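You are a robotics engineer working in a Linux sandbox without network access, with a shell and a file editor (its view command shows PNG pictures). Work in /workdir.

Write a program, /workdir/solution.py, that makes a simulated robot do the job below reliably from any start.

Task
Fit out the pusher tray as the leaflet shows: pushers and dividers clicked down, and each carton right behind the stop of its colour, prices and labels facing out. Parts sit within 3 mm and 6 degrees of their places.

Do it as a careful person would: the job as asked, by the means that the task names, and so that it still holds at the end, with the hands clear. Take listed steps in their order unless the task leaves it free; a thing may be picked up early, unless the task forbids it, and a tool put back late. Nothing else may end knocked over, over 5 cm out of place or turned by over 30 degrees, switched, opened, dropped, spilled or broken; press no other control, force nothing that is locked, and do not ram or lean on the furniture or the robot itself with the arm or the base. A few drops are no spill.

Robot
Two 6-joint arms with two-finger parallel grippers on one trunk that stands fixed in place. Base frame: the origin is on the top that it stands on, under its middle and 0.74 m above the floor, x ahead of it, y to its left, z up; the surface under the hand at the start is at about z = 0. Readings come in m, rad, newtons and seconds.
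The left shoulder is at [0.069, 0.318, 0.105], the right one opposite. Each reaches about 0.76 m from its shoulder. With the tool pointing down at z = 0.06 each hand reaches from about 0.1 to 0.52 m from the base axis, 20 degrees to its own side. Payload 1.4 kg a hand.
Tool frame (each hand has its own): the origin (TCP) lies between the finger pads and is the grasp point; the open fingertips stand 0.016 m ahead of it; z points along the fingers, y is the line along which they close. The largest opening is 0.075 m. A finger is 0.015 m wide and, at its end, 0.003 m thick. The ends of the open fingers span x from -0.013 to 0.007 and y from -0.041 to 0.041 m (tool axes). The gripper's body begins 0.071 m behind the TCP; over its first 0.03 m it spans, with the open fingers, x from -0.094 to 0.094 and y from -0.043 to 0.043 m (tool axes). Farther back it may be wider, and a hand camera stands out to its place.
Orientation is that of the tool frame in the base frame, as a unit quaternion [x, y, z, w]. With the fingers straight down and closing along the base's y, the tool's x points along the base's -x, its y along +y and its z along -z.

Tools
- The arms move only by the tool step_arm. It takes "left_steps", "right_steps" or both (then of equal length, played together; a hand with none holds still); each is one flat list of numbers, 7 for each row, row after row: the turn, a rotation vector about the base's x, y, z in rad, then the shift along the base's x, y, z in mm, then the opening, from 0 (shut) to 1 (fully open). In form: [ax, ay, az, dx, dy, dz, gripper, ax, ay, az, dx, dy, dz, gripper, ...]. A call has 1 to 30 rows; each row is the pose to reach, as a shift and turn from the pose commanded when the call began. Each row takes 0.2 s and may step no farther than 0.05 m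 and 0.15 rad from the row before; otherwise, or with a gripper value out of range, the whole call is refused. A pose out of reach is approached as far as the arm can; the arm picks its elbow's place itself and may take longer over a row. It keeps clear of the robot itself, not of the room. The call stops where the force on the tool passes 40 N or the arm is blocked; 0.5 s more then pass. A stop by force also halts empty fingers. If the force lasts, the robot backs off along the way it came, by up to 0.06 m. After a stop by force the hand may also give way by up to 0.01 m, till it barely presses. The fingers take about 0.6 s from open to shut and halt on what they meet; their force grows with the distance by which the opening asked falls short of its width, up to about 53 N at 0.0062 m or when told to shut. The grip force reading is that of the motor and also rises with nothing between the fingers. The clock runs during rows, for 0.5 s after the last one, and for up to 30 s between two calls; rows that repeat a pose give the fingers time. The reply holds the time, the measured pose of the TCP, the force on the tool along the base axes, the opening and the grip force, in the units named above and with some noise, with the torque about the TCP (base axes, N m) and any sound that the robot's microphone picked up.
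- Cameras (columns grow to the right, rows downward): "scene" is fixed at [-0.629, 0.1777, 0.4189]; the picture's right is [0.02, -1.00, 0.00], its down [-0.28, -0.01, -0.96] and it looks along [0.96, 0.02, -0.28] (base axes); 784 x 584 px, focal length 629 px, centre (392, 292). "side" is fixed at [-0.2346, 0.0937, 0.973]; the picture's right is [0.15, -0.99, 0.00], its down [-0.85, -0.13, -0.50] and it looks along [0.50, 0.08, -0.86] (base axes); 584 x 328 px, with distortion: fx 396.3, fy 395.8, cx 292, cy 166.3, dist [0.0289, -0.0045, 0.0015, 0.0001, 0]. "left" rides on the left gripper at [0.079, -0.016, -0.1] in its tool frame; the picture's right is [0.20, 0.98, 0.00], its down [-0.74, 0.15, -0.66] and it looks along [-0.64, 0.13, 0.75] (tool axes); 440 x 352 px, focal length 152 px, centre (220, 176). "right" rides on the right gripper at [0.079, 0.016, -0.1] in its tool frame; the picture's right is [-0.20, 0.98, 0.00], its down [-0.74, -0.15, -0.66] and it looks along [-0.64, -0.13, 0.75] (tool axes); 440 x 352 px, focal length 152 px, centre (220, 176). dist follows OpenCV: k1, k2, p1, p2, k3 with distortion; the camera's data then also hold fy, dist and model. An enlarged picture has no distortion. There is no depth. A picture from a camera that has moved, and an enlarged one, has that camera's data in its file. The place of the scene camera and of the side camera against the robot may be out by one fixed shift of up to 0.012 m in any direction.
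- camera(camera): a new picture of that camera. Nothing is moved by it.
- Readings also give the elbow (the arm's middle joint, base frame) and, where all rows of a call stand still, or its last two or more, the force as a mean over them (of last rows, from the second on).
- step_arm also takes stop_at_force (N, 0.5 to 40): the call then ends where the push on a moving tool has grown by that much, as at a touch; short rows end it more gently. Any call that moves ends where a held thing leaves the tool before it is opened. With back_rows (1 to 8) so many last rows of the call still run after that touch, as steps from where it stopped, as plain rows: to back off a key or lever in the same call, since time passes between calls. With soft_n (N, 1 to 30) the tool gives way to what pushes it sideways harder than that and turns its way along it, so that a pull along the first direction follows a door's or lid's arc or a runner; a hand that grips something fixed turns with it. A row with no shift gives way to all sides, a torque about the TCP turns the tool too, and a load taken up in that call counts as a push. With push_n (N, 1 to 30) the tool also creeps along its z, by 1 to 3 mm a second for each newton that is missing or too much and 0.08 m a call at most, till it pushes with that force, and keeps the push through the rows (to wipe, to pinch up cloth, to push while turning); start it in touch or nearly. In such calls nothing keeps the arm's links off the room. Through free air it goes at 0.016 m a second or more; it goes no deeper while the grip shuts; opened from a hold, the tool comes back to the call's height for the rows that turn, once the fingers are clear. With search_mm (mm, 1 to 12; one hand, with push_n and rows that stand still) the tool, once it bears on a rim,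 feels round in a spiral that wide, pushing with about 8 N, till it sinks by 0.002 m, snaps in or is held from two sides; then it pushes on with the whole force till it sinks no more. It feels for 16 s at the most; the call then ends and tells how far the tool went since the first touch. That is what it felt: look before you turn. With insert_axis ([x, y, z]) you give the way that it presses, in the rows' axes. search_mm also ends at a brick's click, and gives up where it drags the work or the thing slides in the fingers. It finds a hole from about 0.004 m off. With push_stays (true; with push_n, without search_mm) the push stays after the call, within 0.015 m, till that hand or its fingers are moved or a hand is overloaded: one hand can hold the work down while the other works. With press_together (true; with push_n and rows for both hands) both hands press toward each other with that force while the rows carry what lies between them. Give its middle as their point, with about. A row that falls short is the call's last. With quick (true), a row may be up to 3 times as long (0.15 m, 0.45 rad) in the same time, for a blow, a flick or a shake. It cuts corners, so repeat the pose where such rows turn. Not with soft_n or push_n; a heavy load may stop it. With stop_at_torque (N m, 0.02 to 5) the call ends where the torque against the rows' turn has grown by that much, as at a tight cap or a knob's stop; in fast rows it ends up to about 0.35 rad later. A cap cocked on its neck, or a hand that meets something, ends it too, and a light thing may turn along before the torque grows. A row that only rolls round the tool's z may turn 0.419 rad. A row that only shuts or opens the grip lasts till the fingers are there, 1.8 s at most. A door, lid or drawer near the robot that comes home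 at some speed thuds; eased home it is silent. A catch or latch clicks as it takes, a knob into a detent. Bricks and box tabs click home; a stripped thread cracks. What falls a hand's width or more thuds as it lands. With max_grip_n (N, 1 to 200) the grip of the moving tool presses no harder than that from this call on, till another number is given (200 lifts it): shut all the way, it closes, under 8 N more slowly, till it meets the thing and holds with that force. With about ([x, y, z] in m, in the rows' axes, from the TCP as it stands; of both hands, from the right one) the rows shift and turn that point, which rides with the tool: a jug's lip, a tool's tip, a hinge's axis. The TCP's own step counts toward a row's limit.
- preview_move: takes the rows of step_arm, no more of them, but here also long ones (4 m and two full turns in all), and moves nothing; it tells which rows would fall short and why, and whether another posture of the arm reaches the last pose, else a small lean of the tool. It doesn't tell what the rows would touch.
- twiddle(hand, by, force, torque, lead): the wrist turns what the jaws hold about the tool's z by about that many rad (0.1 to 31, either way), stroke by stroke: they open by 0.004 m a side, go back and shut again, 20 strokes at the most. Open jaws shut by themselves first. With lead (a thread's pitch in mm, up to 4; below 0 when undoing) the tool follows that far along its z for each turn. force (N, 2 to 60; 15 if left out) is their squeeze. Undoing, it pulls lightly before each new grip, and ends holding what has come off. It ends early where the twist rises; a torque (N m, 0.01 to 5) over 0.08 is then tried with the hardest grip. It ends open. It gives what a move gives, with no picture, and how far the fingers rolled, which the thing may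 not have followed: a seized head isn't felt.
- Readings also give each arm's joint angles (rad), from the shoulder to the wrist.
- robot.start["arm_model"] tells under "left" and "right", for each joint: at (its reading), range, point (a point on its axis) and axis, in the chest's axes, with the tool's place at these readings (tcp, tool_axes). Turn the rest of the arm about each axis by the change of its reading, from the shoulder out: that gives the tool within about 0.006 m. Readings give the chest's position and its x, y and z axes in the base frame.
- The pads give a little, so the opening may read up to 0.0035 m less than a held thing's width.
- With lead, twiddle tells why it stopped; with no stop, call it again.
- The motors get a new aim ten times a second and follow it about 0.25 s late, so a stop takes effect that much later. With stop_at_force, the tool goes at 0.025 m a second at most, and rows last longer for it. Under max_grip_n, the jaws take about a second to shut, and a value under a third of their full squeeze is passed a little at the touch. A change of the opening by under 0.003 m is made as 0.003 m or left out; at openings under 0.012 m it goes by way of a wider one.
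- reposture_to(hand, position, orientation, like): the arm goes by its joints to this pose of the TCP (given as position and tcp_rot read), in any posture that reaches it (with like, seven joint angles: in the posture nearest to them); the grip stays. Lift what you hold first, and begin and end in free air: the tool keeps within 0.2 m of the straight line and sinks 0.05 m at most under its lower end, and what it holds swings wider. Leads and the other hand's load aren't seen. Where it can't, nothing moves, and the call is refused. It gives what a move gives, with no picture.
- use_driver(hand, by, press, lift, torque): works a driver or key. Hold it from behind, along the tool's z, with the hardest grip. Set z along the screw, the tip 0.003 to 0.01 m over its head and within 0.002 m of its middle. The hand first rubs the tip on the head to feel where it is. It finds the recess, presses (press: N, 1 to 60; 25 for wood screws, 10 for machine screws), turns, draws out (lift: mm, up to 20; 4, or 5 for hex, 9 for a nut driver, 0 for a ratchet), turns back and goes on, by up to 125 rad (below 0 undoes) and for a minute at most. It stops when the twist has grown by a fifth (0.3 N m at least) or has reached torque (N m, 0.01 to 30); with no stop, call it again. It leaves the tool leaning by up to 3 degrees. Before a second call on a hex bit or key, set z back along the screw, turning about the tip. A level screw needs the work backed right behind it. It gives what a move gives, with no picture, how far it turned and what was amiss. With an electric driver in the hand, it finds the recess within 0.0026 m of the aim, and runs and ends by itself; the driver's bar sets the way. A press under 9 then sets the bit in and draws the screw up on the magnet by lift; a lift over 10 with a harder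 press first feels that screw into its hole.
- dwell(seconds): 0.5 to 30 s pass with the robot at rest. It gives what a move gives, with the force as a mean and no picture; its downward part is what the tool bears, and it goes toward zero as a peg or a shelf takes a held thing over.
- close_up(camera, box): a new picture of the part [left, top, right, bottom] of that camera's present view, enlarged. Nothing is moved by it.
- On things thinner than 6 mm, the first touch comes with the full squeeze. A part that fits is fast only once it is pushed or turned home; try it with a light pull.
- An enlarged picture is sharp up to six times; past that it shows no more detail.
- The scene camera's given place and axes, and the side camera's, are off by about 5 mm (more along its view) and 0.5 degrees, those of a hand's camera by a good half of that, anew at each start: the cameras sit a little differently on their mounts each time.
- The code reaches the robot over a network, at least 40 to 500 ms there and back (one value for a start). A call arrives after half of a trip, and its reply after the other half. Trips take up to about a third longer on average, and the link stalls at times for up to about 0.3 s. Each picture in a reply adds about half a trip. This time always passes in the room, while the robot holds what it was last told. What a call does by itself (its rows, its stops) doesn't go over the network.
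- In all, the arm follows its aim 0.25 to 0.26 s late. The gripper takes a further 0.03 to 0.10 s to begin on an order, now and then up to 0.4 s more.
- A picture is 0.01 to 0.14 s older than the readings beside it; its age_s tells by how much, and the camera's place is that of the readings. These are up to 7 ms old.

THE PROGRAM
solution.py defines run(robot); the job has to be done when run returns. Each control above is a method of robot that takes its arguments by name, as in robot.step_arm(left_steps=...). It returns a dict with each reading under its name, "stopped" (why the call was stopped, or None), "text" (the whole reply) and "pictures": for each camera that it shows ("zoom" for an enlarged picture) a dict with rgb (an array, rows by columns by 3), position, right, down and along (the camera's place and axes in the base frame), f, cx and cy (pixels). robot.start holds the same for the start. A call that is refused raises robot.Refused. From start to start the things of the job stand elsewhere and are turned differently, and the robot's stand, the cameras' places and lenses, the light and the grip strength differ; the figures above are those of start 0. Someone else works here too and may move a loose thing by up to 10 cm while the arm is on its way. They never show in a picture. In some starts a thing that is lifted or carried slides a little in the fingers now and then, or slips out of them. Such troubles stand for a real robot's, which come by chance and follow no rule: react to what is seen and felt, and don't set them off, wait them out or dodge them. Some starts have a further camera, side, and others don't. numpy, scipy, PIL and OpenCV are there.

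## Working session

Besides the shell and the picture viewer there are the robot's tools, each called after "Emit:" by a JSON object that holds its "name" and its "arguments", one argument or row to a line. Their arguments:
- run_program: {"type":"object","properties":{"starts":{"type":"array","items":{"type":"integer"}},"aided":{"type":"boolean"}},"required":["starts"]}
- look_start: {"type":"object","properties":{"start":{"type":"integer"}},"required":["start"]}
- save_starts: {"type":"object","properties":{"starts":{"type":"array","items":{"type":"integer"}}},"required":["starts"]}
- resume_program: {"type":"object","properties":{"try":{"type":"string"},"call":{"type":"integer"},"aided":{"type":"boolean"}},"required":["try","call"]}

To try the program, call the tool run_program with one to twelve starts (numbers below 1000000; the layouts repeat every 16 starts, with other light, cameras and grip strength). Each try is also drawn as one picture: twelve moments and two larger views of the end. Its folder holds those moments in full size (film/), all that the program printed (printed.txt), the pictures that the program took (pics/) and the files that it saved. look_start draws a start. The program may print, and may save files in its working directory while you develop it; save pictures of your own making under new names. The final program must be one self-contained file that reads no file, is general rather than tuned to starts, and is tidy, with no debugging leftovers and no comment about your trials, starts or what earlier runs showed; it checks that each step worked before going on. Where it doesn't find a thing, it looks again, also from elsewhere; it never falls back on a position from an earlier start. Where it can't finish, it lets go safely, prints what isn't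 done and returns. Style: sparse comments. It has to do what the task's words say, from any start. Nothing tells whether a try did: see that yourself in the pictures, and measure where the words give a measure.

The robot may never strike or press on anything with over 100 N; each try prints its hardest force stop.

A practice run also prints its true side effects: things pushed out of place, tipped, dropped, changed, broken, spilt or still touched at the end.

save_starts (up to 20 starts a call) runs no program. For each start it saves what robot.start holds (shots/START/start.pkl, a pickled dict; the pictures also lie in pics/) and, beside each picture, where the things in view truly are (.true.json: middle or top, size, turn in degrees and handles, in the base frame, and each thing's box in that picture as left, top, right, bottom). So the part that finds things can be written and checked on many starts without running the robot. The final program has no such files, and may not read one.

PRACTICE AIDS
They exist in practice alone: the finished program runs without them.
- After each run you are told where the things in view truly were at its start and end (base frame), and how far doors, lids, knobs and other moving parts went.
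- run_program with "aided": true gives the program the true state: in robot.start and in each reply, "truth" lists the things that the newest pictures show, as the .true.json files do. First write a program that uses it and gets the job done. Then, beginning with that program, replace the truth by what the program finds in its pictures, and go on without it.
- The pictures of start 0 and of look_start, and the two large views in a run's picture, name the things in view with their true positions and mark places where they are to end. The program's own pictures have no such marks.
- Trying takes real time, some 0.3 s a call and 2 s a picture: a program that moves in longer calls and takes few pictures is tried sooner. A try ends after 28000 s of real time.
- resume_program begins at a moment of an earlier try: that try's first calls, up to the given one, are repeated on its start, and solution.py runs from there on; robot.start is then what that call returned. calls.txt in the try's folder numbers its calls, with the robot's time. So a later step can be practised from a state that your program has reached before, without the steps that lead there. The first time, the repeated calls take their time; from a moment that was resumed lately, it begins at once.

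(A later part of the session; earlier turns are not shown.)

```bash
cd /workdir; grep -h END runs/027_*/log.txt; cp -r src src_027; for s in 63 53; do echo == $s; grep -n -E "STEP|TROUBLE|slid|DROP|reply" runs/027_start$s/log.txt | grep -v -E "snap|click" | cut -c1-190 | head -70; done
```

```text
1226 c466 END 292 MB 114 s cpu
3272 c1367 END 346 MB 244 s cpu
3397 c902 END 359 MB 196 s cpu
4291 c2257 END 323 MB 559 s cpu
1407 c531 END 350 MB 127 s cpu
2947 c1470 END 306 MB 330 s cpu
2397 c977 END 279 MB 136 s cpu
 830 c369 END 330 MB 92 s cpu
2016 c870 END 298 MB 148 s cpu
== 63
64: 447 c212    slid 0.0 [38.  0.  0.] [ 3.1  0.4 -0.9] [ 6.6 -0.   0. ] [-9.6 -0.1 -0.3]
65: 451 c213    slid 1.5 [38.  0.  0.] [ 3.5  0.7 -0.8] [ 6.5 -0.   0. ] [-10.4  -2.1  -1.4]
66: 454 c214    slid 3.0 [38.  0.  0.] [ 4.1  0.7 -0.7] [ 7. -0.  0.] [-10.   -0.8   0.5]
67: 458 c215    slid 4.5 [38.  0.  0.] [ 4.5  0.3 -0.6] [ 6.8 -0.   0.2] [-11.8  -0.1   0.1]
68: 462 c216    slid 6.0 [38.  0.  0.] [ 5.2  0.2 -0.6] [ 6.8 -0.   0.2] [-13.8   0.7   1.1]
69: 466 c217    slid 7.5 [38.  0.  0.] [15.1 -0.4 -0.2] [ 4.7 -0.1  0.3] [-13.3  -1.1  -0.2]
70: 470 c218    slid 9.0 [38.  0.  0.] [20.5 -2.  -0.3] [ 3.5 -0.3  0.7] [-13.5   0.    0.6]
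71: 475 c219    slid 10.5 [38.  0.  0.] [31.5 -1.9 -0.2] [ 1.  -0.5  0.8] [-11.7  -0.8   0.3]
72: 479 c220    slid 12.0 [38.  0.  0.] [41.  -3.8 -0.2] [-1.2 -0.7  1.3] [-12.4  -0.9  -1.5]
75: 493 c227 STEP pusher [362.7 123.    0. ] 1.0 l[0,65,28 w25 t0] 0
82: 522 c237    reply left [-0.3 -0.2 -1.5] stopped in row 5 (left hand): the held thing left the tool; the commanded pose is now the measured one  
83: 522 c237 TROUBLE the left arm did not get to the end of its move
89: 539 c251 STEP pusher [335.1  62.4   0. ] 0.9 l[0,65,28 w25 t0] 0
101: 573 c264 STEP pusher held 0.0 l[-0,62,26 w25 t1] 0
127: 695 c305 STEP pusher [342.  -94.4   0. ] 3.9 r[0,65,28 w25 t0]table l[0,65,28 w25 t0] 0
134: 722 c317 STEP pusher held 3.0 r[0,64,26 w25 t1]table l[0,64,26 w25 t1] 0
139: 754 c328 STEP pusher [284.6 -45.7   0. ] 0.9 l[0,65,28 w25 t0] 0
149: 785 c343 STEP pusher held 1.0 l[-0,67,26 w25 t0] 0
168: 871 c375 STEP pusher [369.8 141.5  17.2] 12.2 r[9,-5,5 w10 t90]air l[0,63,28 w25 t15] 0
177: 912 c392 STEP pusher held 7.0 r[3,-4,5 w10 t90]air l[0,63,28 w25 t15] 0
187: 966 c409 STEP pusher held 0.3 l[-1,62,27 w25 t15] 0
205:1035 c439 STEP divider [309.8 512.4   0. ] 1.0 l[0,27,42 w3 t15] 0
219:1058 c450 STEP divider held 0.2 l[-0,26,39 w3 t15] 0
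236:1141 c476 STEP divider [304.7 452.4   0. ] 1.0 l[0,27,42 w3 t15] 0
246:1158 c484 TROUBLE something is in the way of the left hand
248:1162 c485 STEP divider [311.2 567.1   0. ] 1.0 l[0,27,42 w3 t15] 0
263:1193 c498 STEP divider held 0.2 l[-0,27,40 w3 t15] 0
322:1489 c586 STEP divider [304.7 452.9   0. ] 1.3 l[0,25,42 w3 t0] 0
332:1511 c597 STEP divider held 0.4 l[-0,24,41 w3 t0] 0
352:1575 c626 STEP divider [298.9 657.3   0. ] 1.3 l[0,-25,42 w3 t0] 0
365:1600 c639 STEP divider held 0.0 l[1,-23,44 w3 t0] 0
380:1672 c662 STEP blue stop [166.8 593.7  12. ] 1.0 l[-0,0,49 w4 t0] 0
392:1698 c675 STEP blue stop held 0.1 l[2,-0,46 w4 t1] 0
411:1763 c702 STEP red stop [166.2 514.4  12. ] 1.4 l[13,0,42 w4 t0] 0
419:1781 c711 TROUBLE something is in the way of the left hand
421:1783 c712 STEP red stop [166.2 514.4  12. ] 1.9 l[2,0,42 w4 t15] 0
429:1797 c720 TROUBLE something is in the way of the left hand
431:1800 c721 STEP green stop [166.1 673.4  12. ] 1.7 l[3,0,49 w4 t15] 0
433:1803 c725 TROUBLE the green stop is not where it was
440:1842 c750 STEP green stop [167.7 671.9  12. ] 1.7 l[3,0,49 w4 t15] 0
442:1846 c754 TROUBLE the green stop is not where it was
449:1884 c779 STEP green stop [168. 672.  12.] 1.7 l[3,0,49 w4 t15] 0
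451:1890 c783 TROUBLE the green stop is not where it was
458:1926 c808 STEP green stop [168. 672.  12.] 1.7 l[3,0,49 w4 t15] 0
460:1930 c812 TROUBLE the green stop is not where it was
467:1967 c837 STEP green stop [168.2 671.8  12. ] 1.7 l[3,0,49 w4 t15] 0
469:1972 c841 TROUBLE the green stop is not where it was
476:2011 c866 STEP green stop [167.8 671.9  12. ] 1.7 l[3,0,49 w4 t15] 0
478:2016 c870 TROUBLE the green stop is not where it was
== 53
62: 452 c182    slid 0.0 [29.  -7.8  0. ] [ 2.5 -1.8 -0.6] [-5.1 -0.9  0.1] [-7.3  2.   0.7]
63: 456 c183    slid 1.5 [29.  -7.8  0. ] [ 3.  -1.9 -0.5] [-5.2 -0.8  0.1] [-8.6  1.4  0.1]
64: 460 c184    slid 3.0 [29.  -7.8  0. ] [ 3.4 -2.  -0.4] [-5.3 -0.8 -0. ] [-8.4  1.2  0. ]
65: 464 c185    slid 4.5 [29.  -7.8  0. ] [ 3.7 -2.  -0.4] [-5.2 -0.8 -0. ] [-11.2   2.6   1.1]
66: 468 c186    slid 6.0 [29.  -7.8  0. ] [ 4.3 -1.8 -0.3] [-5.2 -0.8 -0. ] [-10.7   1.6   1.3]
67: 473 c187    slid 7.5 [29.  -7.8  0. ] [ 5.2 -2.3 -0.2] [-5.  -0.8 -0. ] [-13.5   3.3   1.7]
68: 477 c188    slid 9.0 [29.  -7.8  0. ] [12.6 -2.5 -0.3] [-3.3 -0.6 -0.3] [-12.    2.4   1.8]
69: 482 c189    slid 10.5 [29.  -7.8  0. ] [25.9 -4.9  0.2] [-0.4 -0.5 -0.3] [-12.9   3.1  -0.8]
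128:1245 c595 STEP pusher [ 206.6 -132.4    0. ] 1.6 l[0,63,28 w25 t15] 0
135:1266 c602 TROUBLE something is in the way of the left hand
188:1939 c997 STEP pusher [ 206.6 -132.1    0. ] 5.5 l[0,63,28 w25 t15] 0
198:1966 c1008 STEP pusher held 2.3 l[0,66,30 w25 t15] 0
265:2758 c1431 STEP red carton [221.8  23.    0. ] 0.0 r[-0,0,56 w30 t0] 0
275:2800 c1444 STEP red carton held 0.0 r[3,-1,55 w30 t0] 0
276:2803 c1445    reply right [0.6 0.2 0.3] stopped in row 7 (right hand): the held thing left the tool; the commanded pose is now the measured one  
277:2803 c1445 TROUBLE the right arm did not get to the end of its move
328:3484 c1835 STEP pusher [360.  13.   0.] 11.7 l[0,-48,18 w28 t15]table l[0,65,28 w25 t0] 0
334:3508 c1844    reply left [ 1.8 -0.1 -1.3] stopped in row 14 (left hand): the held thing left the tool; the commanded pose is now the measured one  
335:3508 c1844 TROUBLE the left arm did not get to the end of its move
386:4214 c2239 STEP pusher [358.9  16.7   0. ] 12.2 l[0,-7,16 w28 t30]table l[0,63,28 w25 t15] 0
395:4246 c2251 STEP pusher held 3.4 l[-0,-5,17 w28 t32] 0
396:4247 c2251 TROUBLE no free way for the left arm
398:4252 c2252 STEP pusher held 5.4 l[-0,-5,17 w28 t32] 0
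399:4253 c2252 TROUBLE no free way for the left arm
401:4260 c2253 STEP pusher held 7.4 l[-0,-5,17 w28 t32] 0
402:4261 c2253 TROUBLE no free way for the left arm
404:4268 c2254 STEP pusher held 9.4 l[-0,-5,17 w28 t32] 0
405:4269 c2254 TROUBLE no free way for the left arm
407:4275 c2255 STEP pusher held 11.4 l[-0,-5,17 w28 t32] 0
408:4276 c2255 TROUBLE no free way for the left arm
410:4282 c2256 STEP pusher held 13.4 l[-0,-5,17 w28 t32] 0
411:4283 c2256 TROUBLE no free way for the left arm
413:4290 c2257 STEP pusher held 15.4 l[-0,-5,17 w28 t32] 0
414:4291 c2257 TROUBLE no free way for the left arm
```

```bash
cd /workdir; wc -l src/*; cat dev/b.sh; cat src/00_head.py src/10_solids.py src/12_parts.py
```

```text
   106 src/00_head.py
    73 src/10_solids.py
    59 src/12_parts.py
    21 src/14_robot.py
   230 src/20_arm.py
   202 src/30_fit.py
    71 src/35_adjust.py
   102 src/40_space.py
   128 src/42_kinds.py
    67 src/45_shot.py
   131 src/47_find.py
   121 src/50_world.py
   319 src/52_survey.py
   222 src/55_plan.py
   366 src/60_hands.py
   166 src/70_job.py
  2384 total
#!/bin/bash
# usage: b.sh "python settings"
cd /workdir; (cat src/*.py dev/dbg.py; echo "RESUME = None"; echo "$1"; cat dev/r0.py) > solution.py; python3 -c "import ast;ast.parse(open('solution.py').read())" && python3 dev/names.py solution.py; wc -l solution.py
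"""Fits out the pusher tray: pushers, dividers, lane stops, then cartons."""
import heapq
import itertools
import re
from contextlib import suppress
from functools import cached_property, lru_cache

import cv2
import numpy as np
from scipy.linalg import block_diag
from scipy.sparse.csgraph import dijkstra
from scipy.spatial import ConvexHull, cKDTree
from scipy.spatial.distance import cdist
from scipy.spatial.transform import Rotation

PI = np.pi
MM = 0.001
DEG = PI / 180
UP = np.array([0.0, 0.0, 1.0])
inv = np.linalg.inv


class Trouble(Exception):
    """A step did not work out; the caller may look again and retry."""


class Stuck(Trouble):
    """No part can be moved as things are believed to stand."""


class NoWay(Trouble):
    """No collision-free route was found; nothing has moved."""


# ---------------------------------------------------------------- frames

def rotm(w):
    return cv2.Rodrigues(np.asarray(w, float))[0]


def rotv(R):
    return Rotation.from_matrix(R).as_rotvec()


def frame(p=(0, 0, 0), R=None):
    T = np.eye(4)
    T[:3, 3] = p
    if R is not None:
        T[:3, :3] = R
    return T


def shift(x=0.0, y=0.0, z=0.0):
    return frame((x, y, z))


def turn(x=0.0, y=0.0, z=0.0):
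    return frame(R=rotm((x, y, z)))


def flat(x, y, yaw, z=0.0):
    return frame((x, y, z), rotm((0, 0, yaw)))


def place(T, P):
    return np.asarray(P) @ T[:3, :3].T + T[:3, 3]


def carried(poses, P):
    return P @ poses[..., :3, :3].swapaxes(-1, -2) + poses[..., None, :3, 3]


def shifted(poses, d):
    poses = poses + np.zeros(np.shape(d)[:-1] + (1, 1))
    poses[..., :3, 3] += d
    return poses


def nudge(d):
    return frame(d[:3], rotm(d[3:]))


def offset(A, B):
    """Shift and turn that lead from A to B, in A's axes."""
    D = inv(A) @ B
    return np.r_[D[:3, 3], rotv(D[:3, :3])]


def apart(A, B):
    d = offset(A, B)
    return np.linalg.norm(d[:3]), np.linalg.norm(d[3:])


def blend(A, B, t):
    w = rotv(B[:3, :3] @ A[:3, :3].T)
    return frame(A[:3, 3] + t * (B[:3, 3] - A[:3, 3]), rotm(t * w) @ A[:3, :3])


def yaw_of(T):
    return np.arctan2(-T[0, 1], T[1, 1])


def unit(v):
    return v / (np.linalg.norm(v, axis=-1, keepdims=True) + 1e-12)


# ---------------------------------------------------------------- shapes

TABLE = (205, 185, 135)
RAIL, BLACK, GREY, DARK, PALE = (175, 175, 168), (50, 48, 45), (140, 142, 137), (95, 96, 92), (215, 208, 185)
WOOD, PAPER = (175, 115, 55), (245, 232, 205)
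PAINT = {'red': (205, 45, 30), 'green': (35, 135, 50), 'blue': (40, 90, 165)}


class Solid:
    """A convex piece (corners in mm) with rounded edges and a colour."""

    def __init__(self, corners, bevel=0.0, rgb=BLACK):
        self.corners = np.array(corners, float) * MM
        self.bevel, self.rgb = bevel * MM, rgb
        planes = ConvexHull(self.corners).equations
        self.planes = planes[np.unique(np.round(planes * (1, 1, 1, 100), 3) + 0.0, axis=0, return_index=True)[1]]

    def edges(self):
        """Rows of: both ends (on the rounding's axis), both faces' normals, radius."""
        on = np.abs(self.corners @ self.planes[:, :3].T + self.planes[:, 3]) < 1e-6
        for i, j in itertools.combinations(range(len(self.planes)), 2):
            ends = self.corners[on[:, i] & on[:, j]]
            if len(ends) < 2 or np.linalg.norm(ends[0] - ends[-1]) < 1.5 * MM:
                continue
            m, n = self.planes[i, :3], self.planes[j, :3]
            sink = self.bevel * (m + n) / (1 + m @ n)
            trim = self.bevel * unit(ends[-1] - ends[0])
            if m @ n < 0.7:
                yield np.r_[ends[0] - sink + trim, ends[-1] - sink - trim, m, n, self.bevel]


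def box(x0, x1, y0, y1, z0, z1, bevel=0.0, rgb=BLACK):
    return Solid(list(itertools.product((x0, x1), (y0, y1), (z0, z1))), bevel, rgb)


def prism(radius, z0, z1):
    return Solid([(radius * np.cos(a), radius * np.sin(a), z) for a in np.arange(8) * PI / 4 for z in (z0, z1)])


class Shape:
    def __init__(self, solids, grain=0.01):
        self.solids, self.grain = solids, grain
        most = max(len(s.planes) for s in solids)
        self.planes = np.array([np.resize(s.planes, (most, 4)) for s in solids], np.float32)
        self.rgb = np.array([s.rgb for s in solids], float)
        self.edges = np.array([e for s in solids for e in s.edges()])
        self.corners = np.vstack([s.corners for s in solids])
        self.half = np.ptp(self.corners, axis=0).astype(np.float32) / 2
        self.middle = self.corners.min(0).astype(np.float32) + self.half
        self.radius = np.linalg.norm(self.corners - self.middle, axis=1).max()

    def distance(self, P):
        """How far points are from the shape (a lower bound outside, negative inside)."""
        d = np.asarray(P, np.float32) @ self.planes[..., :3].transpose(1, 2, 0) + self.planes[..., 3].T[:, None]
        return d.max(0).min(1)

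    def skin(self, step):
        """Points all over the surface."""
        points = []
        for s in self.solids:
            for tri in s.corners[ConvexHull(s.corners).simplices]:
                n = int(np.ceil(np.linalg.norm(tri - tri[[1, 2, 0]], axis=1).max() / step * 1.5))
                w = np.array([(i, j, n - i - j) for i in range(n + 1) for j in range(n + 1 - i)]) / n
                points.append(w @ tri)
        P = np.vstack([self.corners] + points)
        P = P[self.distance(P) > -0.3 * MM]
        return P[np.unique(np.round(P / step), axis=0, return_index=True)[1]]

    @cached_property
    def points(self):
        return self.skin(self.grain).astype(np.float32)


WIDTH = {'red': 44, 'green': 52, 'blue': 60}
LANES = ('red', 'green', 'blue')
FLOOR = 12.3
POCKETS = (-0.078, 0.0, 0.078)


def lane_places():
    """Where the dividers and the middles of the lanes lie across the tray (mm)."""
    walls = np.cumsum([0] + [WIDTH[c] + 8.3 for c in LANES])
    walls -= walls[-1] / 2
    return walls, (walls[1:] + walls[:-1]) / 2


def tray_shape():
    walls, lanes = lane_places()
    notches = sorted([(x, 3.9) for x in walls] + [(x, 13) for x in lanes])
    xs = [-104.5] + [x + s * w / 2 for x, w in notches for s in (-1, 1)] + [104.5]
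    solids = [box(-106, 106, -100, 92, 0.5, FLOOR, 2, BLACK), box(-104.5, 104.5, -98, -93.1, FLOOR, 26, 1, RAIL)]
    for x0, x1 in zip(xs[::2], xs[1::2]):
        solids += [box(x0, x1, s * 80.3, s * 88.3, FLOOR, 22, 1, RAIL) for s in (-1, 1)]
    for x0, x1 in zip([-104.5, *(walls[1:] - 3.5)], [*(walls[:-1] + 3.5), 104.5]):
        solids.append(box(x0, x1, -93.1, -88.3, FLOOR, 26, 1, RAIL))
    return Shape(solids)


def pusher_shape():
    return Shape([box(-14, 14, -79.3, 79.3, 0, 10, 1.5, GREY), box(-6, 6, -87, -79.3, 0, 10, 1.5, GREY),
                  box(-6, 6, 79.3, 87, 0, 10, 1.5, GREY), box(-12.3, 12.3, 56, 76.5, 10, 34, 4, GREY),
                  box(-18.6, 18.6, 35.8, 39.5, 11, 70, 1.2, DARK), box(-8, 8, 39.5, 50, 11, 30, 1.2, DARK)])


def divider_shape():
    arc = [(75 + 12 * np.cos(a), 40 + 12 * np.sin(a)) for a in np.linspace(0, PI / 2, 4)] + [(87, 0)]
    plate = Solid([(x, s * y, z) for x in (-1.5, 1.5) for y, z in arc for s in (-1, 1)], 0.5, PALE)
    return Shape([plate, box(-7, 7, -79.3, 79.3, 0, 6, 1, RAIL)])


TRAY, PUSHER, DIVIDER = tray_shape(), pusher_shape(), divider_shape()
STOPS = {c: Shape([box(-w / 2, w / 2, -2, 2, 0, 44, 1, PAINT[c])]) for c, w in WIDTH.items()}
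CARTONS = {c: Shape([box(-w / 2, w / 2, -15, 15, 0, 96, 0.5, PAINT[c])]) for c, w in WIDTH.items()}


def holder_shape():
    pockets = [box(x - w / 2 - 3, x + w / 2 + 3, s * 2.6, s * 5.6, 12, 24, 0.5, WOOD)
               for x, w in ((-78, 52), (0, 60), (78, 44)) for s in (-1, 1)]
    return Shape([box(-120, 120, -30, 30, 0, 12, 1.5, WOOD)] + pockets)


def wedge(x0, x1, section, rgb=BLACK):
    return Shape([Solid([(x, y, z) for x in (x0, x1) for y, z in section], 0, rgb)], 0.02)


HOLDER = holder_shape()
LEAFLET = wedge(-210, 210, ((-76, 2), (74, 262), (74, 2)), PAPER)
LEAFLET_BULK = wedge(-222, 222, ((-84, 0), (74, 274), (190, 274), (190, 0)))
LEAFLET_ZONE = wedge(-370, 260, ((155, 0), (310, 275), (450, 275), (450, 0)))
WALL = Shape([box(-1500, 1500, 425, 600, 0, 1500)])
```

```bash
cd /workdir; cat src/70_job.py
```

```text
# ---------------------------------------------------------------- the job

class Job(Hands):
    def free(self, seats):
        return [seat for seat in seats if not any(t.seat is seat for t in self.things)]

    def hindrance(self, thing, seat, seats):
        """How hard the seats of other kinds are to get at with this one filled."""
        spot, total = thing.spot, 0.0
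        thing.spot, thing.seat = self.tray.spot, seat
        for other in seats:
            if other.kind is not thing.kind:
                later = next(t for t in self.things if t.kind is other.kind)
                total += min(Planner(self, later, [other]).ends[1].min(), 30)
        thing.spot, thing.seat = spot, None
        return total

    def cheapest(self, seats, most=np.inf):
        """The cost of the best plan for one of the seats, its thing and the seats open to that."""
        best = most, None, None
        for thing in self.things:
            goals = [seat for seat in seats if seat.kind is thing.kind]
            if goals and thing.spot and not thing.seat:
                in_the_way = self.on_tray(thing) or not thing.kind.at_rest(thing.T)
                extra = self.hindrance(thing, goals[0], seats) / 2 - 25 * in_the_way
                plan = Planner(self, thing, goals).search(best[0] - extra)
                if plan:
                    best = plan[0] + extra, thing, goals
        return best

    def choose(self, seats):
        """The next thing to move and where to: into the tray, or out of the way of what is to go there."""
        cost, *choice = self.cheapest(seats)
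        wanted = [t for t in self.loose() if any(seat.kind is t.kind for seat in seats)]
        P = np.array([t.T[:3, 3] for t in wanted] + [(self.tray.T @ seat.at)[:3, 3] for seat in seats])
        for blocker in self.loose(P, 0.16) if cost > 8 else ():
            if blocker.kind in CARTON_KINDS.values() or blocker.kind is DIVIDER_KIND:
                spot, blocker.spot = blocker.spot, None
                relieved = self.cheapest(seats, min(cost, 30) - 3.5)
                blocker.spot = spot
                if relieved[1]:
                    spots = self.free_spots(blocker, 400)
                    away = cdist(spots[:, :3, 3], np.vstack([P, self.tray.T[:3, 3]])).min(1) > 0.22
                    spots = spots[away][np.argsort(np.linalg.norm((spots[away] - spot.T)[:, :3, 3], axis=1))[:24]]
                    plan = len(spots) and Planner(self, blocker, list(spots)).search(cost - relieved[0])
                    if plan:
                        cost, choice = relieved[0] + max(plan[0], 3.5), (blocker, list(spots))
        if not choice[0]:
            for thing in wanted:
                thing.leave(None)
            raise Stuck('no way was found to fit the next part')
        return choice

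    def carry(self, thing, goals):
        for _ in range(8):
            plan = Planner(self, thing, goals).search()
            if not plan:
                raise Trouble(f'no way was found for the {thing.name}')
            _, ((arm, grasp, X, how), *rest), skew = plan
            log('STEP', thing.name, 'held' if thing.arm else thing.T[:3, 3] * 1e3, '%.1f' % plan[0], show(plan[1]), round(skew / DEG))  #D
            hold = rest[0][:2] if thing.arm and rest and how == 'air' else (arm, grasp)
            try:
                if not thing.arm:
                    self.pick(thing, arm, grasp, skew)
                elif isinstance(how, Seat):
                    return Fitting(self, thing, how, X).run()
                elif rest and how == 'air':
                    self.hand_over(thing, X, *hold)
                else:
                    self.put(thing, X)
            except Trouble:
                thing.failed_holds += [hold] * (thing.T is not None)
                raise
            if not (rest or thing.arm):
                return
            checkpoint(self)  #D

    def recover(self):
        for arm in self.arms:
            if arm.load:
                arm.send([arm.aim] * 3, 0.0)
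                if not arm.holds(arm.load.grasp):
                    arm.load.leave(None)
            elif arm.gap > arm.opening + 1.5 * MM:
                arm.part(min(OPEN, arm.gap + 0.011))
            self.ascend(arm)

    def set_aside(self, thing):
        rest = thing.kind.rests[-1] if thing.kind in STOP_KINDS.values() else np.eye(4)
        self.carry(thing, [thing.home] * (thing.home is not None) + list(self.free_spots(thing, 30) @ rest))

    def advance(self):
        """Does the next thing that is to be done. False when there is none."""
        held = [t for t in self.things if t.arm]
        unclicked = [t for t in self.things if t.seat and t.seat.buttons and (t.presses_due or not t.clicked)]
        seats = next(filter(None, map(self.free, STAGES)), [])
        if held:
            goals = [seat for seat in seats if seat.kind is held[0].kind]
            if goals and not unclicked and Planner(self, held[0], goals).search():
                self.carry(held[0], goals)
            else:
                self.set_aside(held[0])
        elif unclicked and unclicked[0].presses_due:
            self.press(unclicked[0])
        elif unclicked:
            unclicked[0].leave(Spot(unclicked[0].T))
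            raise Trouble(f'the {unclicked[0].name} does not click')
        elif self.may_slide:
            self.slide_tray()
        elif seats:
            self.seek()
            self.carry(*self.choose(seats))
            adjust(self.arms, self.sightings)
        else:
            shots = self.inspect(place(self.tray.T, CARTONS['blue'].corners + (0, -0.073, 0)), 2)
            shots = self.aligned(shots, self.tray.T)
            for thing in self.things:
                if thing.seat and not thing.seat.buttons:
                    self.check_seat(thing, shots)
            return False
        return True

    def let_go(self, arm):
        """Puts down what the arm still holds; failing that, lowers it where it is until it bears on something."""
        with suppress(Trouble):
            self.set_aside(arm.load)
        with suppress(Trouble):
            while arm.load and self.space(arm).height(arm.q[None])[0] > 2 * MM:
                arm.creep_to(shift(z=-0.01) @ arm.tool())
        if arm.load:
            arm.load.leave(None)
            self.withdraw(arm, min(OPEN, arm.gap + 0.02))

    def work(self):
        setbacks, shaken = 0, False
        while setbacks < 30:
            checkpoint(self)  #D
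            try:
                if shaken:
                    self.recover()
                shaken = False
                if self.table is None:
                    self.survey()
                elif not self.advance():
                    break
            except (Trouble, self.robot.Refused) as trouble:
                print(f'Trying again: {trouble}.')
                log('TROUBLE', trouble); halt(self)  #D
                setbacks, shaken = setbacks + (8 if isinstance(trouble, Stuck) else 1), True

    def finish(self):
        for arm in self.arms:
            with suppress(Trouble, self.robot.Refused):
                if arm.load:
                    self.let_go(arm)
                self.park(arm)
        left = [seat.kind.name for seats in STAGES for seat in self.free(seats)]
        print('Not in the tray: ' + ', '.join(left) + '.' if left else 'All parts are in the tray.')


def run(robot):
    job = Job(robot)
    try:
        job.work()
    finally:
        job.finish()
```

```bash
cd /workdir; cat src/60_hands.py
```

```text
# ---------------------------------------------------------------- handling the parts

POKES = np.array([turn(z=yaw * DEG) @ turn(y=tilt * DEG) @ turn(z=roll * DEG) @ turn(x=PI) @ shift(0.002, 0, -0.016)
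                  for yaw in range(0, 360, 30) for tilt in (0, 15, 30, 45) for roll in (0, 90, 180, 270)])


class Hands(Survey):
    """The single steps: pick up, put down, hand over and press home."""

    may_slide = True

    def look_at(self, arm, thing):
        shot = self.shoot(arm)
        shot.enlarge_on(place(thing.T, thing.shape.corners))
        return shot

    def confirm(self, thing, shot):
        """Where the shot has a resting thing, for the hand that took it."""
        fit = best_fit(shot.views(self.scene(thing))[::-1], thing.shape, nearby(thing.T, 5 * MM),
                       lambda S: belief(S, 0.006, 0.002, 0.012, 0.06), 5)
        log('   confirm', thing.name, '%.2f' % fit.score, round(fit.seen), offset(thing.T, fit.T) * U)  #D
        keep('confirm', shot, fit)  #D
        if fit.score < 0.4:
            thing.leave(None)
            raise Trouble(f'the {thing.name} is not where it was')
        if self.review([shot], [t for t in self.loose(thing.T[None, :3, 3], 0.15) if t is not thing]):
            raise Trouble(f'something near the {thing.name} has moved')
        return fit

    def check_grip(self, thing, shots):
        """Fits a held thing, which may have slid between the pads. Tells by how much it has."""
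        arm, before = thing.arm, thing.T
        if not arm.holds(thing.grasp):
            raise Trouble(f'the {thing.name} has slipped out')
        H, views = arm.tool(), [view for shot in shots for view in shot.views(self.scene(thing))][::-1]

        def prior(T):
            A = adjoint(inv(H) @ T)
            return T, A.T @ np.diag(np.array([0.003, 0.0015, 0.003, 0.012, 0.04, 0.012]) ** -2) @ A

        fit = Fit(views, thing.shape, before, prior(before), (3.5, 2.5, 2, 1.5, 1, 0.7))
        if fit.score < max(0.55, thing.match - 0.12):
            starts = [H @ shift(x * MM, 0, z * MM) @ turn(y=a * DEG) @ thing.grip
                      for x in (-7, 0, 7) for z in (-6, 0, 6, 12) for a in (0, -8, 8, -17, 17, -28, 28)]
            other = best_fit(views, thing.shape, starts, prior, 5)
            fit = other if other.score > max(fit.score + 0.1, 0.5) else fit
        log('   grip', '%.2f' % fit.score, round(fit.seen), offset(inv(thing.grip), inv(fit.T) @ H) * U, 'gap %.1f' % (arm.gap * 1e3))  #D
        keep('grip', shots, fit)  #D
        thing.match = fit.score
        thing.regrip(inv(H) @ (fit.T if fit.score > 0.35 else before))
        return thing.kind.distance(before, thing.T)

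    def shut(self, arm, grasp, thing):
        arm.send([arm.aim] * 4, 0.0, grasp.squeeze)
        log('   shut gap %.1f' % (arm.gap * 1e3), arm.force)  #D
        if not arm.holds(grasp):
            arm.part(grasp.opening)
            raise Trouble(f'the {arm.side} hand did not get hold of the {thing.name}')

    def close_on(self, arm, grasp, thing, T, way=UP):
        arm.settle(shifted(T, 0.03 * way), 3 * MM, 2)
        arm.creep_to(T)
        self.shut(arm, grasp, thing)

    def withdraw(self, arm, opening):
        """Lets go and rises clear."""
        arm.part(opening)
        arm.creep(shift(z=0.03) @ arm.tool(), stride=0.003)

    def on_tray(self, thing):
        return TRAY.distance(place(inv(self.tray.T) @ thing.T, thing.shape.points)).min() < 3 * MM

    def pick(self, thing, arm, grasp, skew):
        opening = widened(grasp.opening, skew)
        T, way, _ = levelled(thing.T @ grasp.G, opening, skew)
        self.descend(arm, shifted(T, 0.03 * way + 0.04 * UP), opening)
        shot = self.look_at(arm, thing)
        fit = self.confirm(thing, shot)
        self.sightings.append(Sighting(shot, thing.spot, fit))
        X = fit.T @ grasp.G
        self.close_on(arm, grasp, thing, levelled(X, opening, skew)[0], way)
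        free = thing.kind.at_rest(thing.T) and not self.on_tray(thing)
        thing.home = thing.T if free else thing.home
        raised = (arm.tool() - X)[2, 3] * (not skew)
        thing.take(arm, grasp, inv(shift(z=raised) @ X) @ fit.T)
        arm.creep(shift(z=0.022 if free else 0.05) @ arm.tool(), stride=0.002)
        self.ascend(arm)
        self.check_grip(thing, [self.look_at(arm, thing)])

    def put(self, thing, X):
        """Puts a thing down, unless it has slid so far that this has to be planned anew."""
        arm = thing.arm
        self.descend(arm, shift(z=0.05) @ X @ inv(thing.grip))
        if self.check_grip(thing, [self.look_at(arm, thing)]) > 8 * MM:
            return
        T = X @ inv(thing.grip)
        arm.settle(shift(z=0.02) @ T, 4 * MM, 1)
        arm.creep_to(shift(z=0.004) @ T)
        arm.creep(shift(z=-0.004) @ T, 0.5 * (arm.aim - arm.q))
        opening = thing.grasp.opening
        thing.leave(Spot(thing.kind.settled(thing.T)))
        self.withdraw(arm, opening)
        self.ascend(arm)

    def hand_over(self, thing, X, taker, grasp):
        giver = thing.arm
        self.park(taker)
        self.travel(giver, giver.joints(X @ inv(thing.grip)))
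        giver.settle(X @ inv(thing.grip), 4 * MM, 1)
        if self.check_grip(thing, [self.look_at(giver, thing)]) > 8 * MM:
            return
        self.travel(taker, taker.joints(thing.T @ grasp.G @ shift(z=-0.07)), grasp.opening)
        shot = self.look_at(taker, thing)
        fit = best_fit(shot.views(self.scene(thing))[::-1], thing.shape, nearby(thing.T, 6 * MM, (-6 * MM, 0, 6 * MM)),
                       lambda S: belief(S, 0.006, 0.006, 0.025, 0.025), 5)
        log('   offered', '%.2f' % fit.score, round(fit.seen), offset(thing.T, fit.T) * U)  #D
        keep('offered', shot, fit)  #D
        T = (fit.T if fit.score > 0.35 else thing.T) @ grasp.G
        try:
            taker.settle(T @ shift(z=-0.035), 2.5 * MM)
            taker.creep_to(T, 2 * MM)
            self.shut(taker, grasp, thing)
        except Trouble:
            taker.creep(T @ shift(z=-0.07), stride=0.004)
            raise
        opening = thing.grasp.opening
        thing.take(taker, grasp, inv(grasp.G))
        giver.part(opening)
        giver.creep(giver.tool() @ shift(z=-0.07), stride=0.004)
        self.check_grip(thing, [self.look_at(taker, thing)])
        self.travel(giver, self.rest_posture(giver))

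    def elbow_room(self):
        """The shift of the tray, well under 5 cm, that takes the stops' slots away from the arms' feet; or None."""
        ways = np.array([(d * np.cos(a), d * np.sin(a), 0) for d in (0, 0.022, 0.03, 0.038) for a in np.arange(24) * PI / 12])
        X = shifted(self.tray.T, ways)
        slots = carried(X, np.array([seat.at[:3, 3] for seat in STAGES[2]]))
        far = np.min([np.linalg.norm(slots - arm.foot, axis=2) for arm in self.arms], axis=(0, 2))
        clear = room([(X, TRAY)], self.scene(self.tray) + self.fixtures())
        cost = (0.132 - far).clip(0) + 0.4 * np.linalg.norm(ways, axis=1) + (0.02 - clear).clip(0) + (clear < 0.008)
        return ways[cost.argmin()] if far[0] < 0.118 and ways[cost.argmin()].any() else None

    def slide_tray(self):
        """Draws the empty tray along by its rear rail. That is done once at the most."""
        tray, way, planner = self.tray, self.elbow_room(), Planner(self, self.tray, [])
        if way is None or planner.picks[0].min() == np.inf or len(tray.failed_holds) > 3:
            self.may_slide = False
            return
        arm, grasp = planner.holds[planner.picks[0].argmin()]
        tray.failed_holds.append((arm, grasp))
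        self.descend(arm, shift(z=0.07) @ tray.T @ grasp.G, grasp.opening)
        self.close_on(arm, grasp, tray, self.tray_fit(self.look_at(arm, tray)) @ grasp.G)
        start, self.may_slide = arm.tool(), False
        for pull in np.arange(0, 20, 1.5):
            arm.creep(shift(*way) @ start, arm.give(pull * unit(way)))
            log('   slid', pull, way * 1e3, (arm.tool() - start)[:3, 3] * 1e3, offset(start, arm.tool())[3:] / DEG, arm.force)  #D
            if (way - (arm.tool() - start)[:3, 3]) @ unit(way) < 5 * MM:
                break
        arm.relax()
        self.tray_moved(arm.tool() @ inv(start) @ tray.T)
        self.withdraw(arm, grasp.opening)
        self.ascend(arm)
        self.tray_fit(self.look_at(arm, tray))

    def seat_shot(self, arm, seat):
        shot, long = self.shoot(arm), seat.kind.shape.radius > 0.08
        for P in place(inv(shot.C) @ self.tray.T @ seat.at, [(0, -0.085, 0.01), (0, 0.085, 0.01)] if long else [(0, 0, 0.025)]):
            if shot.wide.shows(P, 10) and shot.wide.pixel(P)[1] < 0.68 * shot.wide.size[1]:
                shot.enlarge(shot.wide.pixel(P), shot.wide.size / (3 if long else 2.5))
        return shot

    def listen(self, arm, thing):
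        """A snap tells that the part is home; a pop, that some part has come loose."""
        if 'pop' in arm.heard:
            for part in self.fixed():
                part.presses_due = part.seat.buttons[:1]
        if arm.snapped and thing.seat.buttons:
            thing.presses_due, thing.clicked = [], True
        arm.heard = set()

    def misfit(self, thing, shots):
        """None if the part sits right in shots that are aligned with the tray; else its fit."""
        S, middle = thing.T, frame(thing.shape.middle)
        starts = [S @ shift(0, y, z) for y, z in ((0, 0), (0.005, 0), (0.01, 0), (-0.004, 0), (0, 0.005), (0, 0.01))]
        views = [view for shot in shots for view in shot.views(self.scene(thing))][::-1]
        seated = Fit(views, thing.shape, S, belief(S, 0.003, 0.001, 0.015, 0.03), (2.5, 2, 1.5, 1, 0.7))
        fit = best_fit(views, thing.shape, starts, lambda T: belief(T, 0.003, 0.002, 0.04, 0.04), 4) if views else seated
        fit = fit if fit.score > seated.score + 0.1 else seated
        off = offset(S @ middle, fit.T @ middle)
        log('   seated?', thing.name, '%.2f' % seated.score, '%.2f' % fit.score, round(fit.seen), off * U)  #D
        keep('seated', shots, fit)  #D
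        near = np.linalg.norm(off[:3]) < thing.seat.play and np.linalg.norm(off[3:]) < 5.3 * DEG
        return None if fit.seen < 25 or near and fit.score > 0.3 else fit

    def check_seat(self, thing, shots):
        """A part counts as loose again if it doesn't sit right, also with a further look."""
        fit = self.misfit(thing, shots)
        if fit and len(shots) < 2:
            fit = self.misfit(thing, shots + self.aligned(self.inspect(place(thing.T, thing.shape.corners), 1), self.tray.T))
        if fit:
            thing.leave(Spot(fit.T) if fit.score > 0.45 else None)
            raise Trouble(f'the {thing.name} does not sit right')

    def poke(self, thing, button):
        """The arm and the pose of its shut fingers for pressing on a part."""
        pokes, options = POKES[np.abs(POKES[:, 0, 0]) > 0.98] if thing.kind is DIVIDER_KIND else POKES, []
        for arm in self.arms:
            Q = np.array([arm.joints(shift(z=z) @ thing.T @ button @ pokes) for z in (0, 0.014, 0.04)])
            cost, space = strain(arm, Q) + 0.4 * np.abs(Q[0] - arm.q).sum(1), self.space(arm, parked=True)
            options += [(cost[i], arm, button @ pokes[i]) for i in np.argsort(cost)[:60]
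                        if cost[i] < np.inf and space.clearance(Q[1:, i], 0.0).min() > 0.007]
        if not options:
            raise Trouble(f'no fingertip gets to the {thing.name}')
        return min(options, key=lambda option: option[0])[1:]

    def press(self, thing):
        """Presses a part home, at the next of its buttons."""
        button, *thing.presses_due = thing.presses_due
        arm, poke = self.poke(thing, button)
        self.descend(arm, shift(z=0.045) @ thing.T @ poke, 0.0)
        shot = self.seat_shot(arm, thing.seat)
        tray = self.tray_fit(shot)
        S, shot.correction = tray @ thing.seat.at, self.tray.T @ inv(tray)
        if not thing.clicked:
            self.check_seat(thing, [shot])
        if apart(arm.tool(), S @ poke)[0] > 0.06:
            self.descend(arm, shift(z=0.045) @ S @ poke, 0.0)
        arm.heard = set()
        arm.settle(shift(z=0.014) @ S @ poke, 2.5 * MM, 2)
        arm.creep(shift(z=-0.002) @ S @ poke)
        arm.bear((S @ button)[:3, 3], 36)
        self.listen(arm, thing)
        arm.creep(shift(z=0.03) @ S @ poke, stride=0.004)
        self.ascend(arm)


class Fitting:
    """Brings a held part into its seat by sight. A small part is watched by the other hand's camera as well."""

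    PROBES = [(0, 0), (0, 0), (0.9, 0), (-0.9, 0), (0, 1.2), (0, -1.2), (0.9, -1.2), (-0.9, 1.2)]

    def __init__(self, hands, thing, seat, X):
        self.hands, self.thing, self.seat, self.arm = hands, thing, seat, thing.arm
        self.S, self.watcher = hands.tray.T @ seat.at, None
        self.flip = inv(self.S) @ X

    def posture(self, E):
        return self.seat.posture(self.arm, self.S, E, self.flip @ inv(self.thing.grip))

    def over(self, E):
        return self.arm.tool(self.posture(E))

    def post_watcher(self):
        hands, corners = self.hands, self.thing.shape.corners
        space = hands.space(hands.other(self.arm))
        space.obstacles += self.arm.body(self.posture(np.eye(4)), OPEN)
        P = np.vstack([place(T, corners) for T in (self.S @ self.seat.entry[0], self.S @ self.seat.entry[-1])])
        q, _ = hands.outlook(space, P, np.ones(len(P)), normal=self.S[:3, 1])
        if q is not None:
            with suppress(NoWay):
                hands.travel(space.arm, q, OPEN)
                self.watcher = space.arm

    def shots(self):
        """What both cameras see, as the holding hand has the tray."""
        hands, shot = self.hands, self.hands.seat_shot(self.arm, self.seat)
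        tray = hands.tray_fit(shot)
        self.S = tray @ self.seat.at
        return [shot] + hands.aligned([hands.look_at(self.watcher, self.thing)] if self.watcher else [], tray)

    def look(self):
        """Finds the seat and the part anew. Tells how far the part has slid in the fingers."""
        thing, shots = self.thing, self.shots()
        slid = self.hands.check_grip(thing, shots)
        if thing.kind.marks and thing.match > 0.5:
            flip, margin = facing(thing.kind, thing.T, shots, self.hands.scene(thing))
            log('   facing', flip is thing.kind.flips[0], round(margin, 1))  #D
            if margin > 3 and flip is not thing.kind.flips[0]:
                thing.regrip(thing.grip @ flip)
                raise Trouble(f'the {thing.name} is the wrong way round')
        return slid

    def line_up(self, E, within):
        self.arm.settle(self.over(E), 2.5 * MM, 2)
        for _ in range(2):
            self.look()
            if self.arm.miss(self.over(E)) > within:
                self.arm.settle(self.over(E), within)
            if self.seat.push or self.arm.miss(self.over(E)) < within:
                break

    def thread(self):
        """Brings a carton's foot in between the dividers, and on to just over its place."""
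        above, between, last = self.seat.entry
        for _ in range(4):
            self.line_up(above, 1.3 * MM)
            self.arm.creep(self.over(between))
            if self.look() < 3.5 * MM and apart(self.arm.tool(), self.over(between))[0] < 7 * MM:
                self.arm.creep_to(self.over(last @ shift(0, 0.001, 0.002)), 5 * MM)
                return self.line_up(last, 1.3 * MM)
            self.arm.creep(self.over(above))
        raise Trouble(f'the {self.thing.name} does not go in')

    def snug(self):
        """Lowers a carton almost to the floor and brings its foot up against the stop."""
        arm, aim = self.arm, np.array([0, 2.5, 2]) * MM
        for k in range(4):
            arm.creep(self.over(shift(*aim)))
            if k:
                self.look()
            foot = offset(self.S, self.thing.T)[:3]
            log('   snug', aim * 1e3, offset(self.S, self.thing.T) * U, arm.force)  #D
            if k and foot[1] < 0.4 * MM:
                return
            aim += ((0, -1.8 * MM, 1.5 * MM) - foot) * (0.5, 1, 0.6)

    def insert(self):
        """Lowers the part into its slots. If it lands on a rim, it is tried again a little to the side."""
        arm, (*before, last) = self.arm, self.seat.entry
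        for E in before:
            self.line_up(E, 2 * MM)
            arm.creep_to(self.over(last))
        for x, y in self.PROBES:
            probe = shift(x * MM, y * MM)
            self.line_up(probe @ last, 1.2 * MM)
            T, rim = self.over(probe), last[2, 3] - 7 * MM
            for z in [z * MM for z in (6, -1, -5) if z * MM < rim - 5 * MM]:
                arm.creep(shift(z=z) @ T)
                height = (arm.tool() - T)[2, 3]
                log('   lower', z, (arm.tool() - T)[:3, 3] * 1e3, offset(T, arm.tool())[3:] / DEG, arm.force, arm.heard)  #D
                if height < 4.5 * MM:
                    return
                if height > rim - 2.5 * MM:
                    break
            arm.creep(self.over(last))
        arm.creep(self.over(self.seat.entry[0]))
        raise Trouble(f'the {self.thing.name} does not go in')

    def run(self):
        hands, thing, seat, arm = self.hands, self.thing, self.seat, self.arm
        hands.descend(arm, self.over(shift(z=0.025) @ seat.entry[0]))
        if not seat.buttons:
            self.post_watcher()
        self.look()
        arm.heard = set()
        if seat.push:
            self.insert()
            if not arm.snapped:
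                arm.bear(arm.tool()[:3, 3], seat.push)
        else:
            self.thread()
            self.snug()
        opening = thing.grasp.parting
        thing.leave(hands.tray.spot, seat)
        thing.presses_due = seat.buttons
        hands.listen(arm, thing)
        hands.withdraw(arm, opening)
        if not seat.buttons:
            arm.move(hands.ladder(arm, arm.tool(arm.aim), arm.gap)[:3])
            shots = self.shots()
            for shot in shots:
                shot.correction = thing.T @ inv(self.S) @ shot.correction
            hands.check_seat(thing, shots)
        hands.ascend(arm)
```

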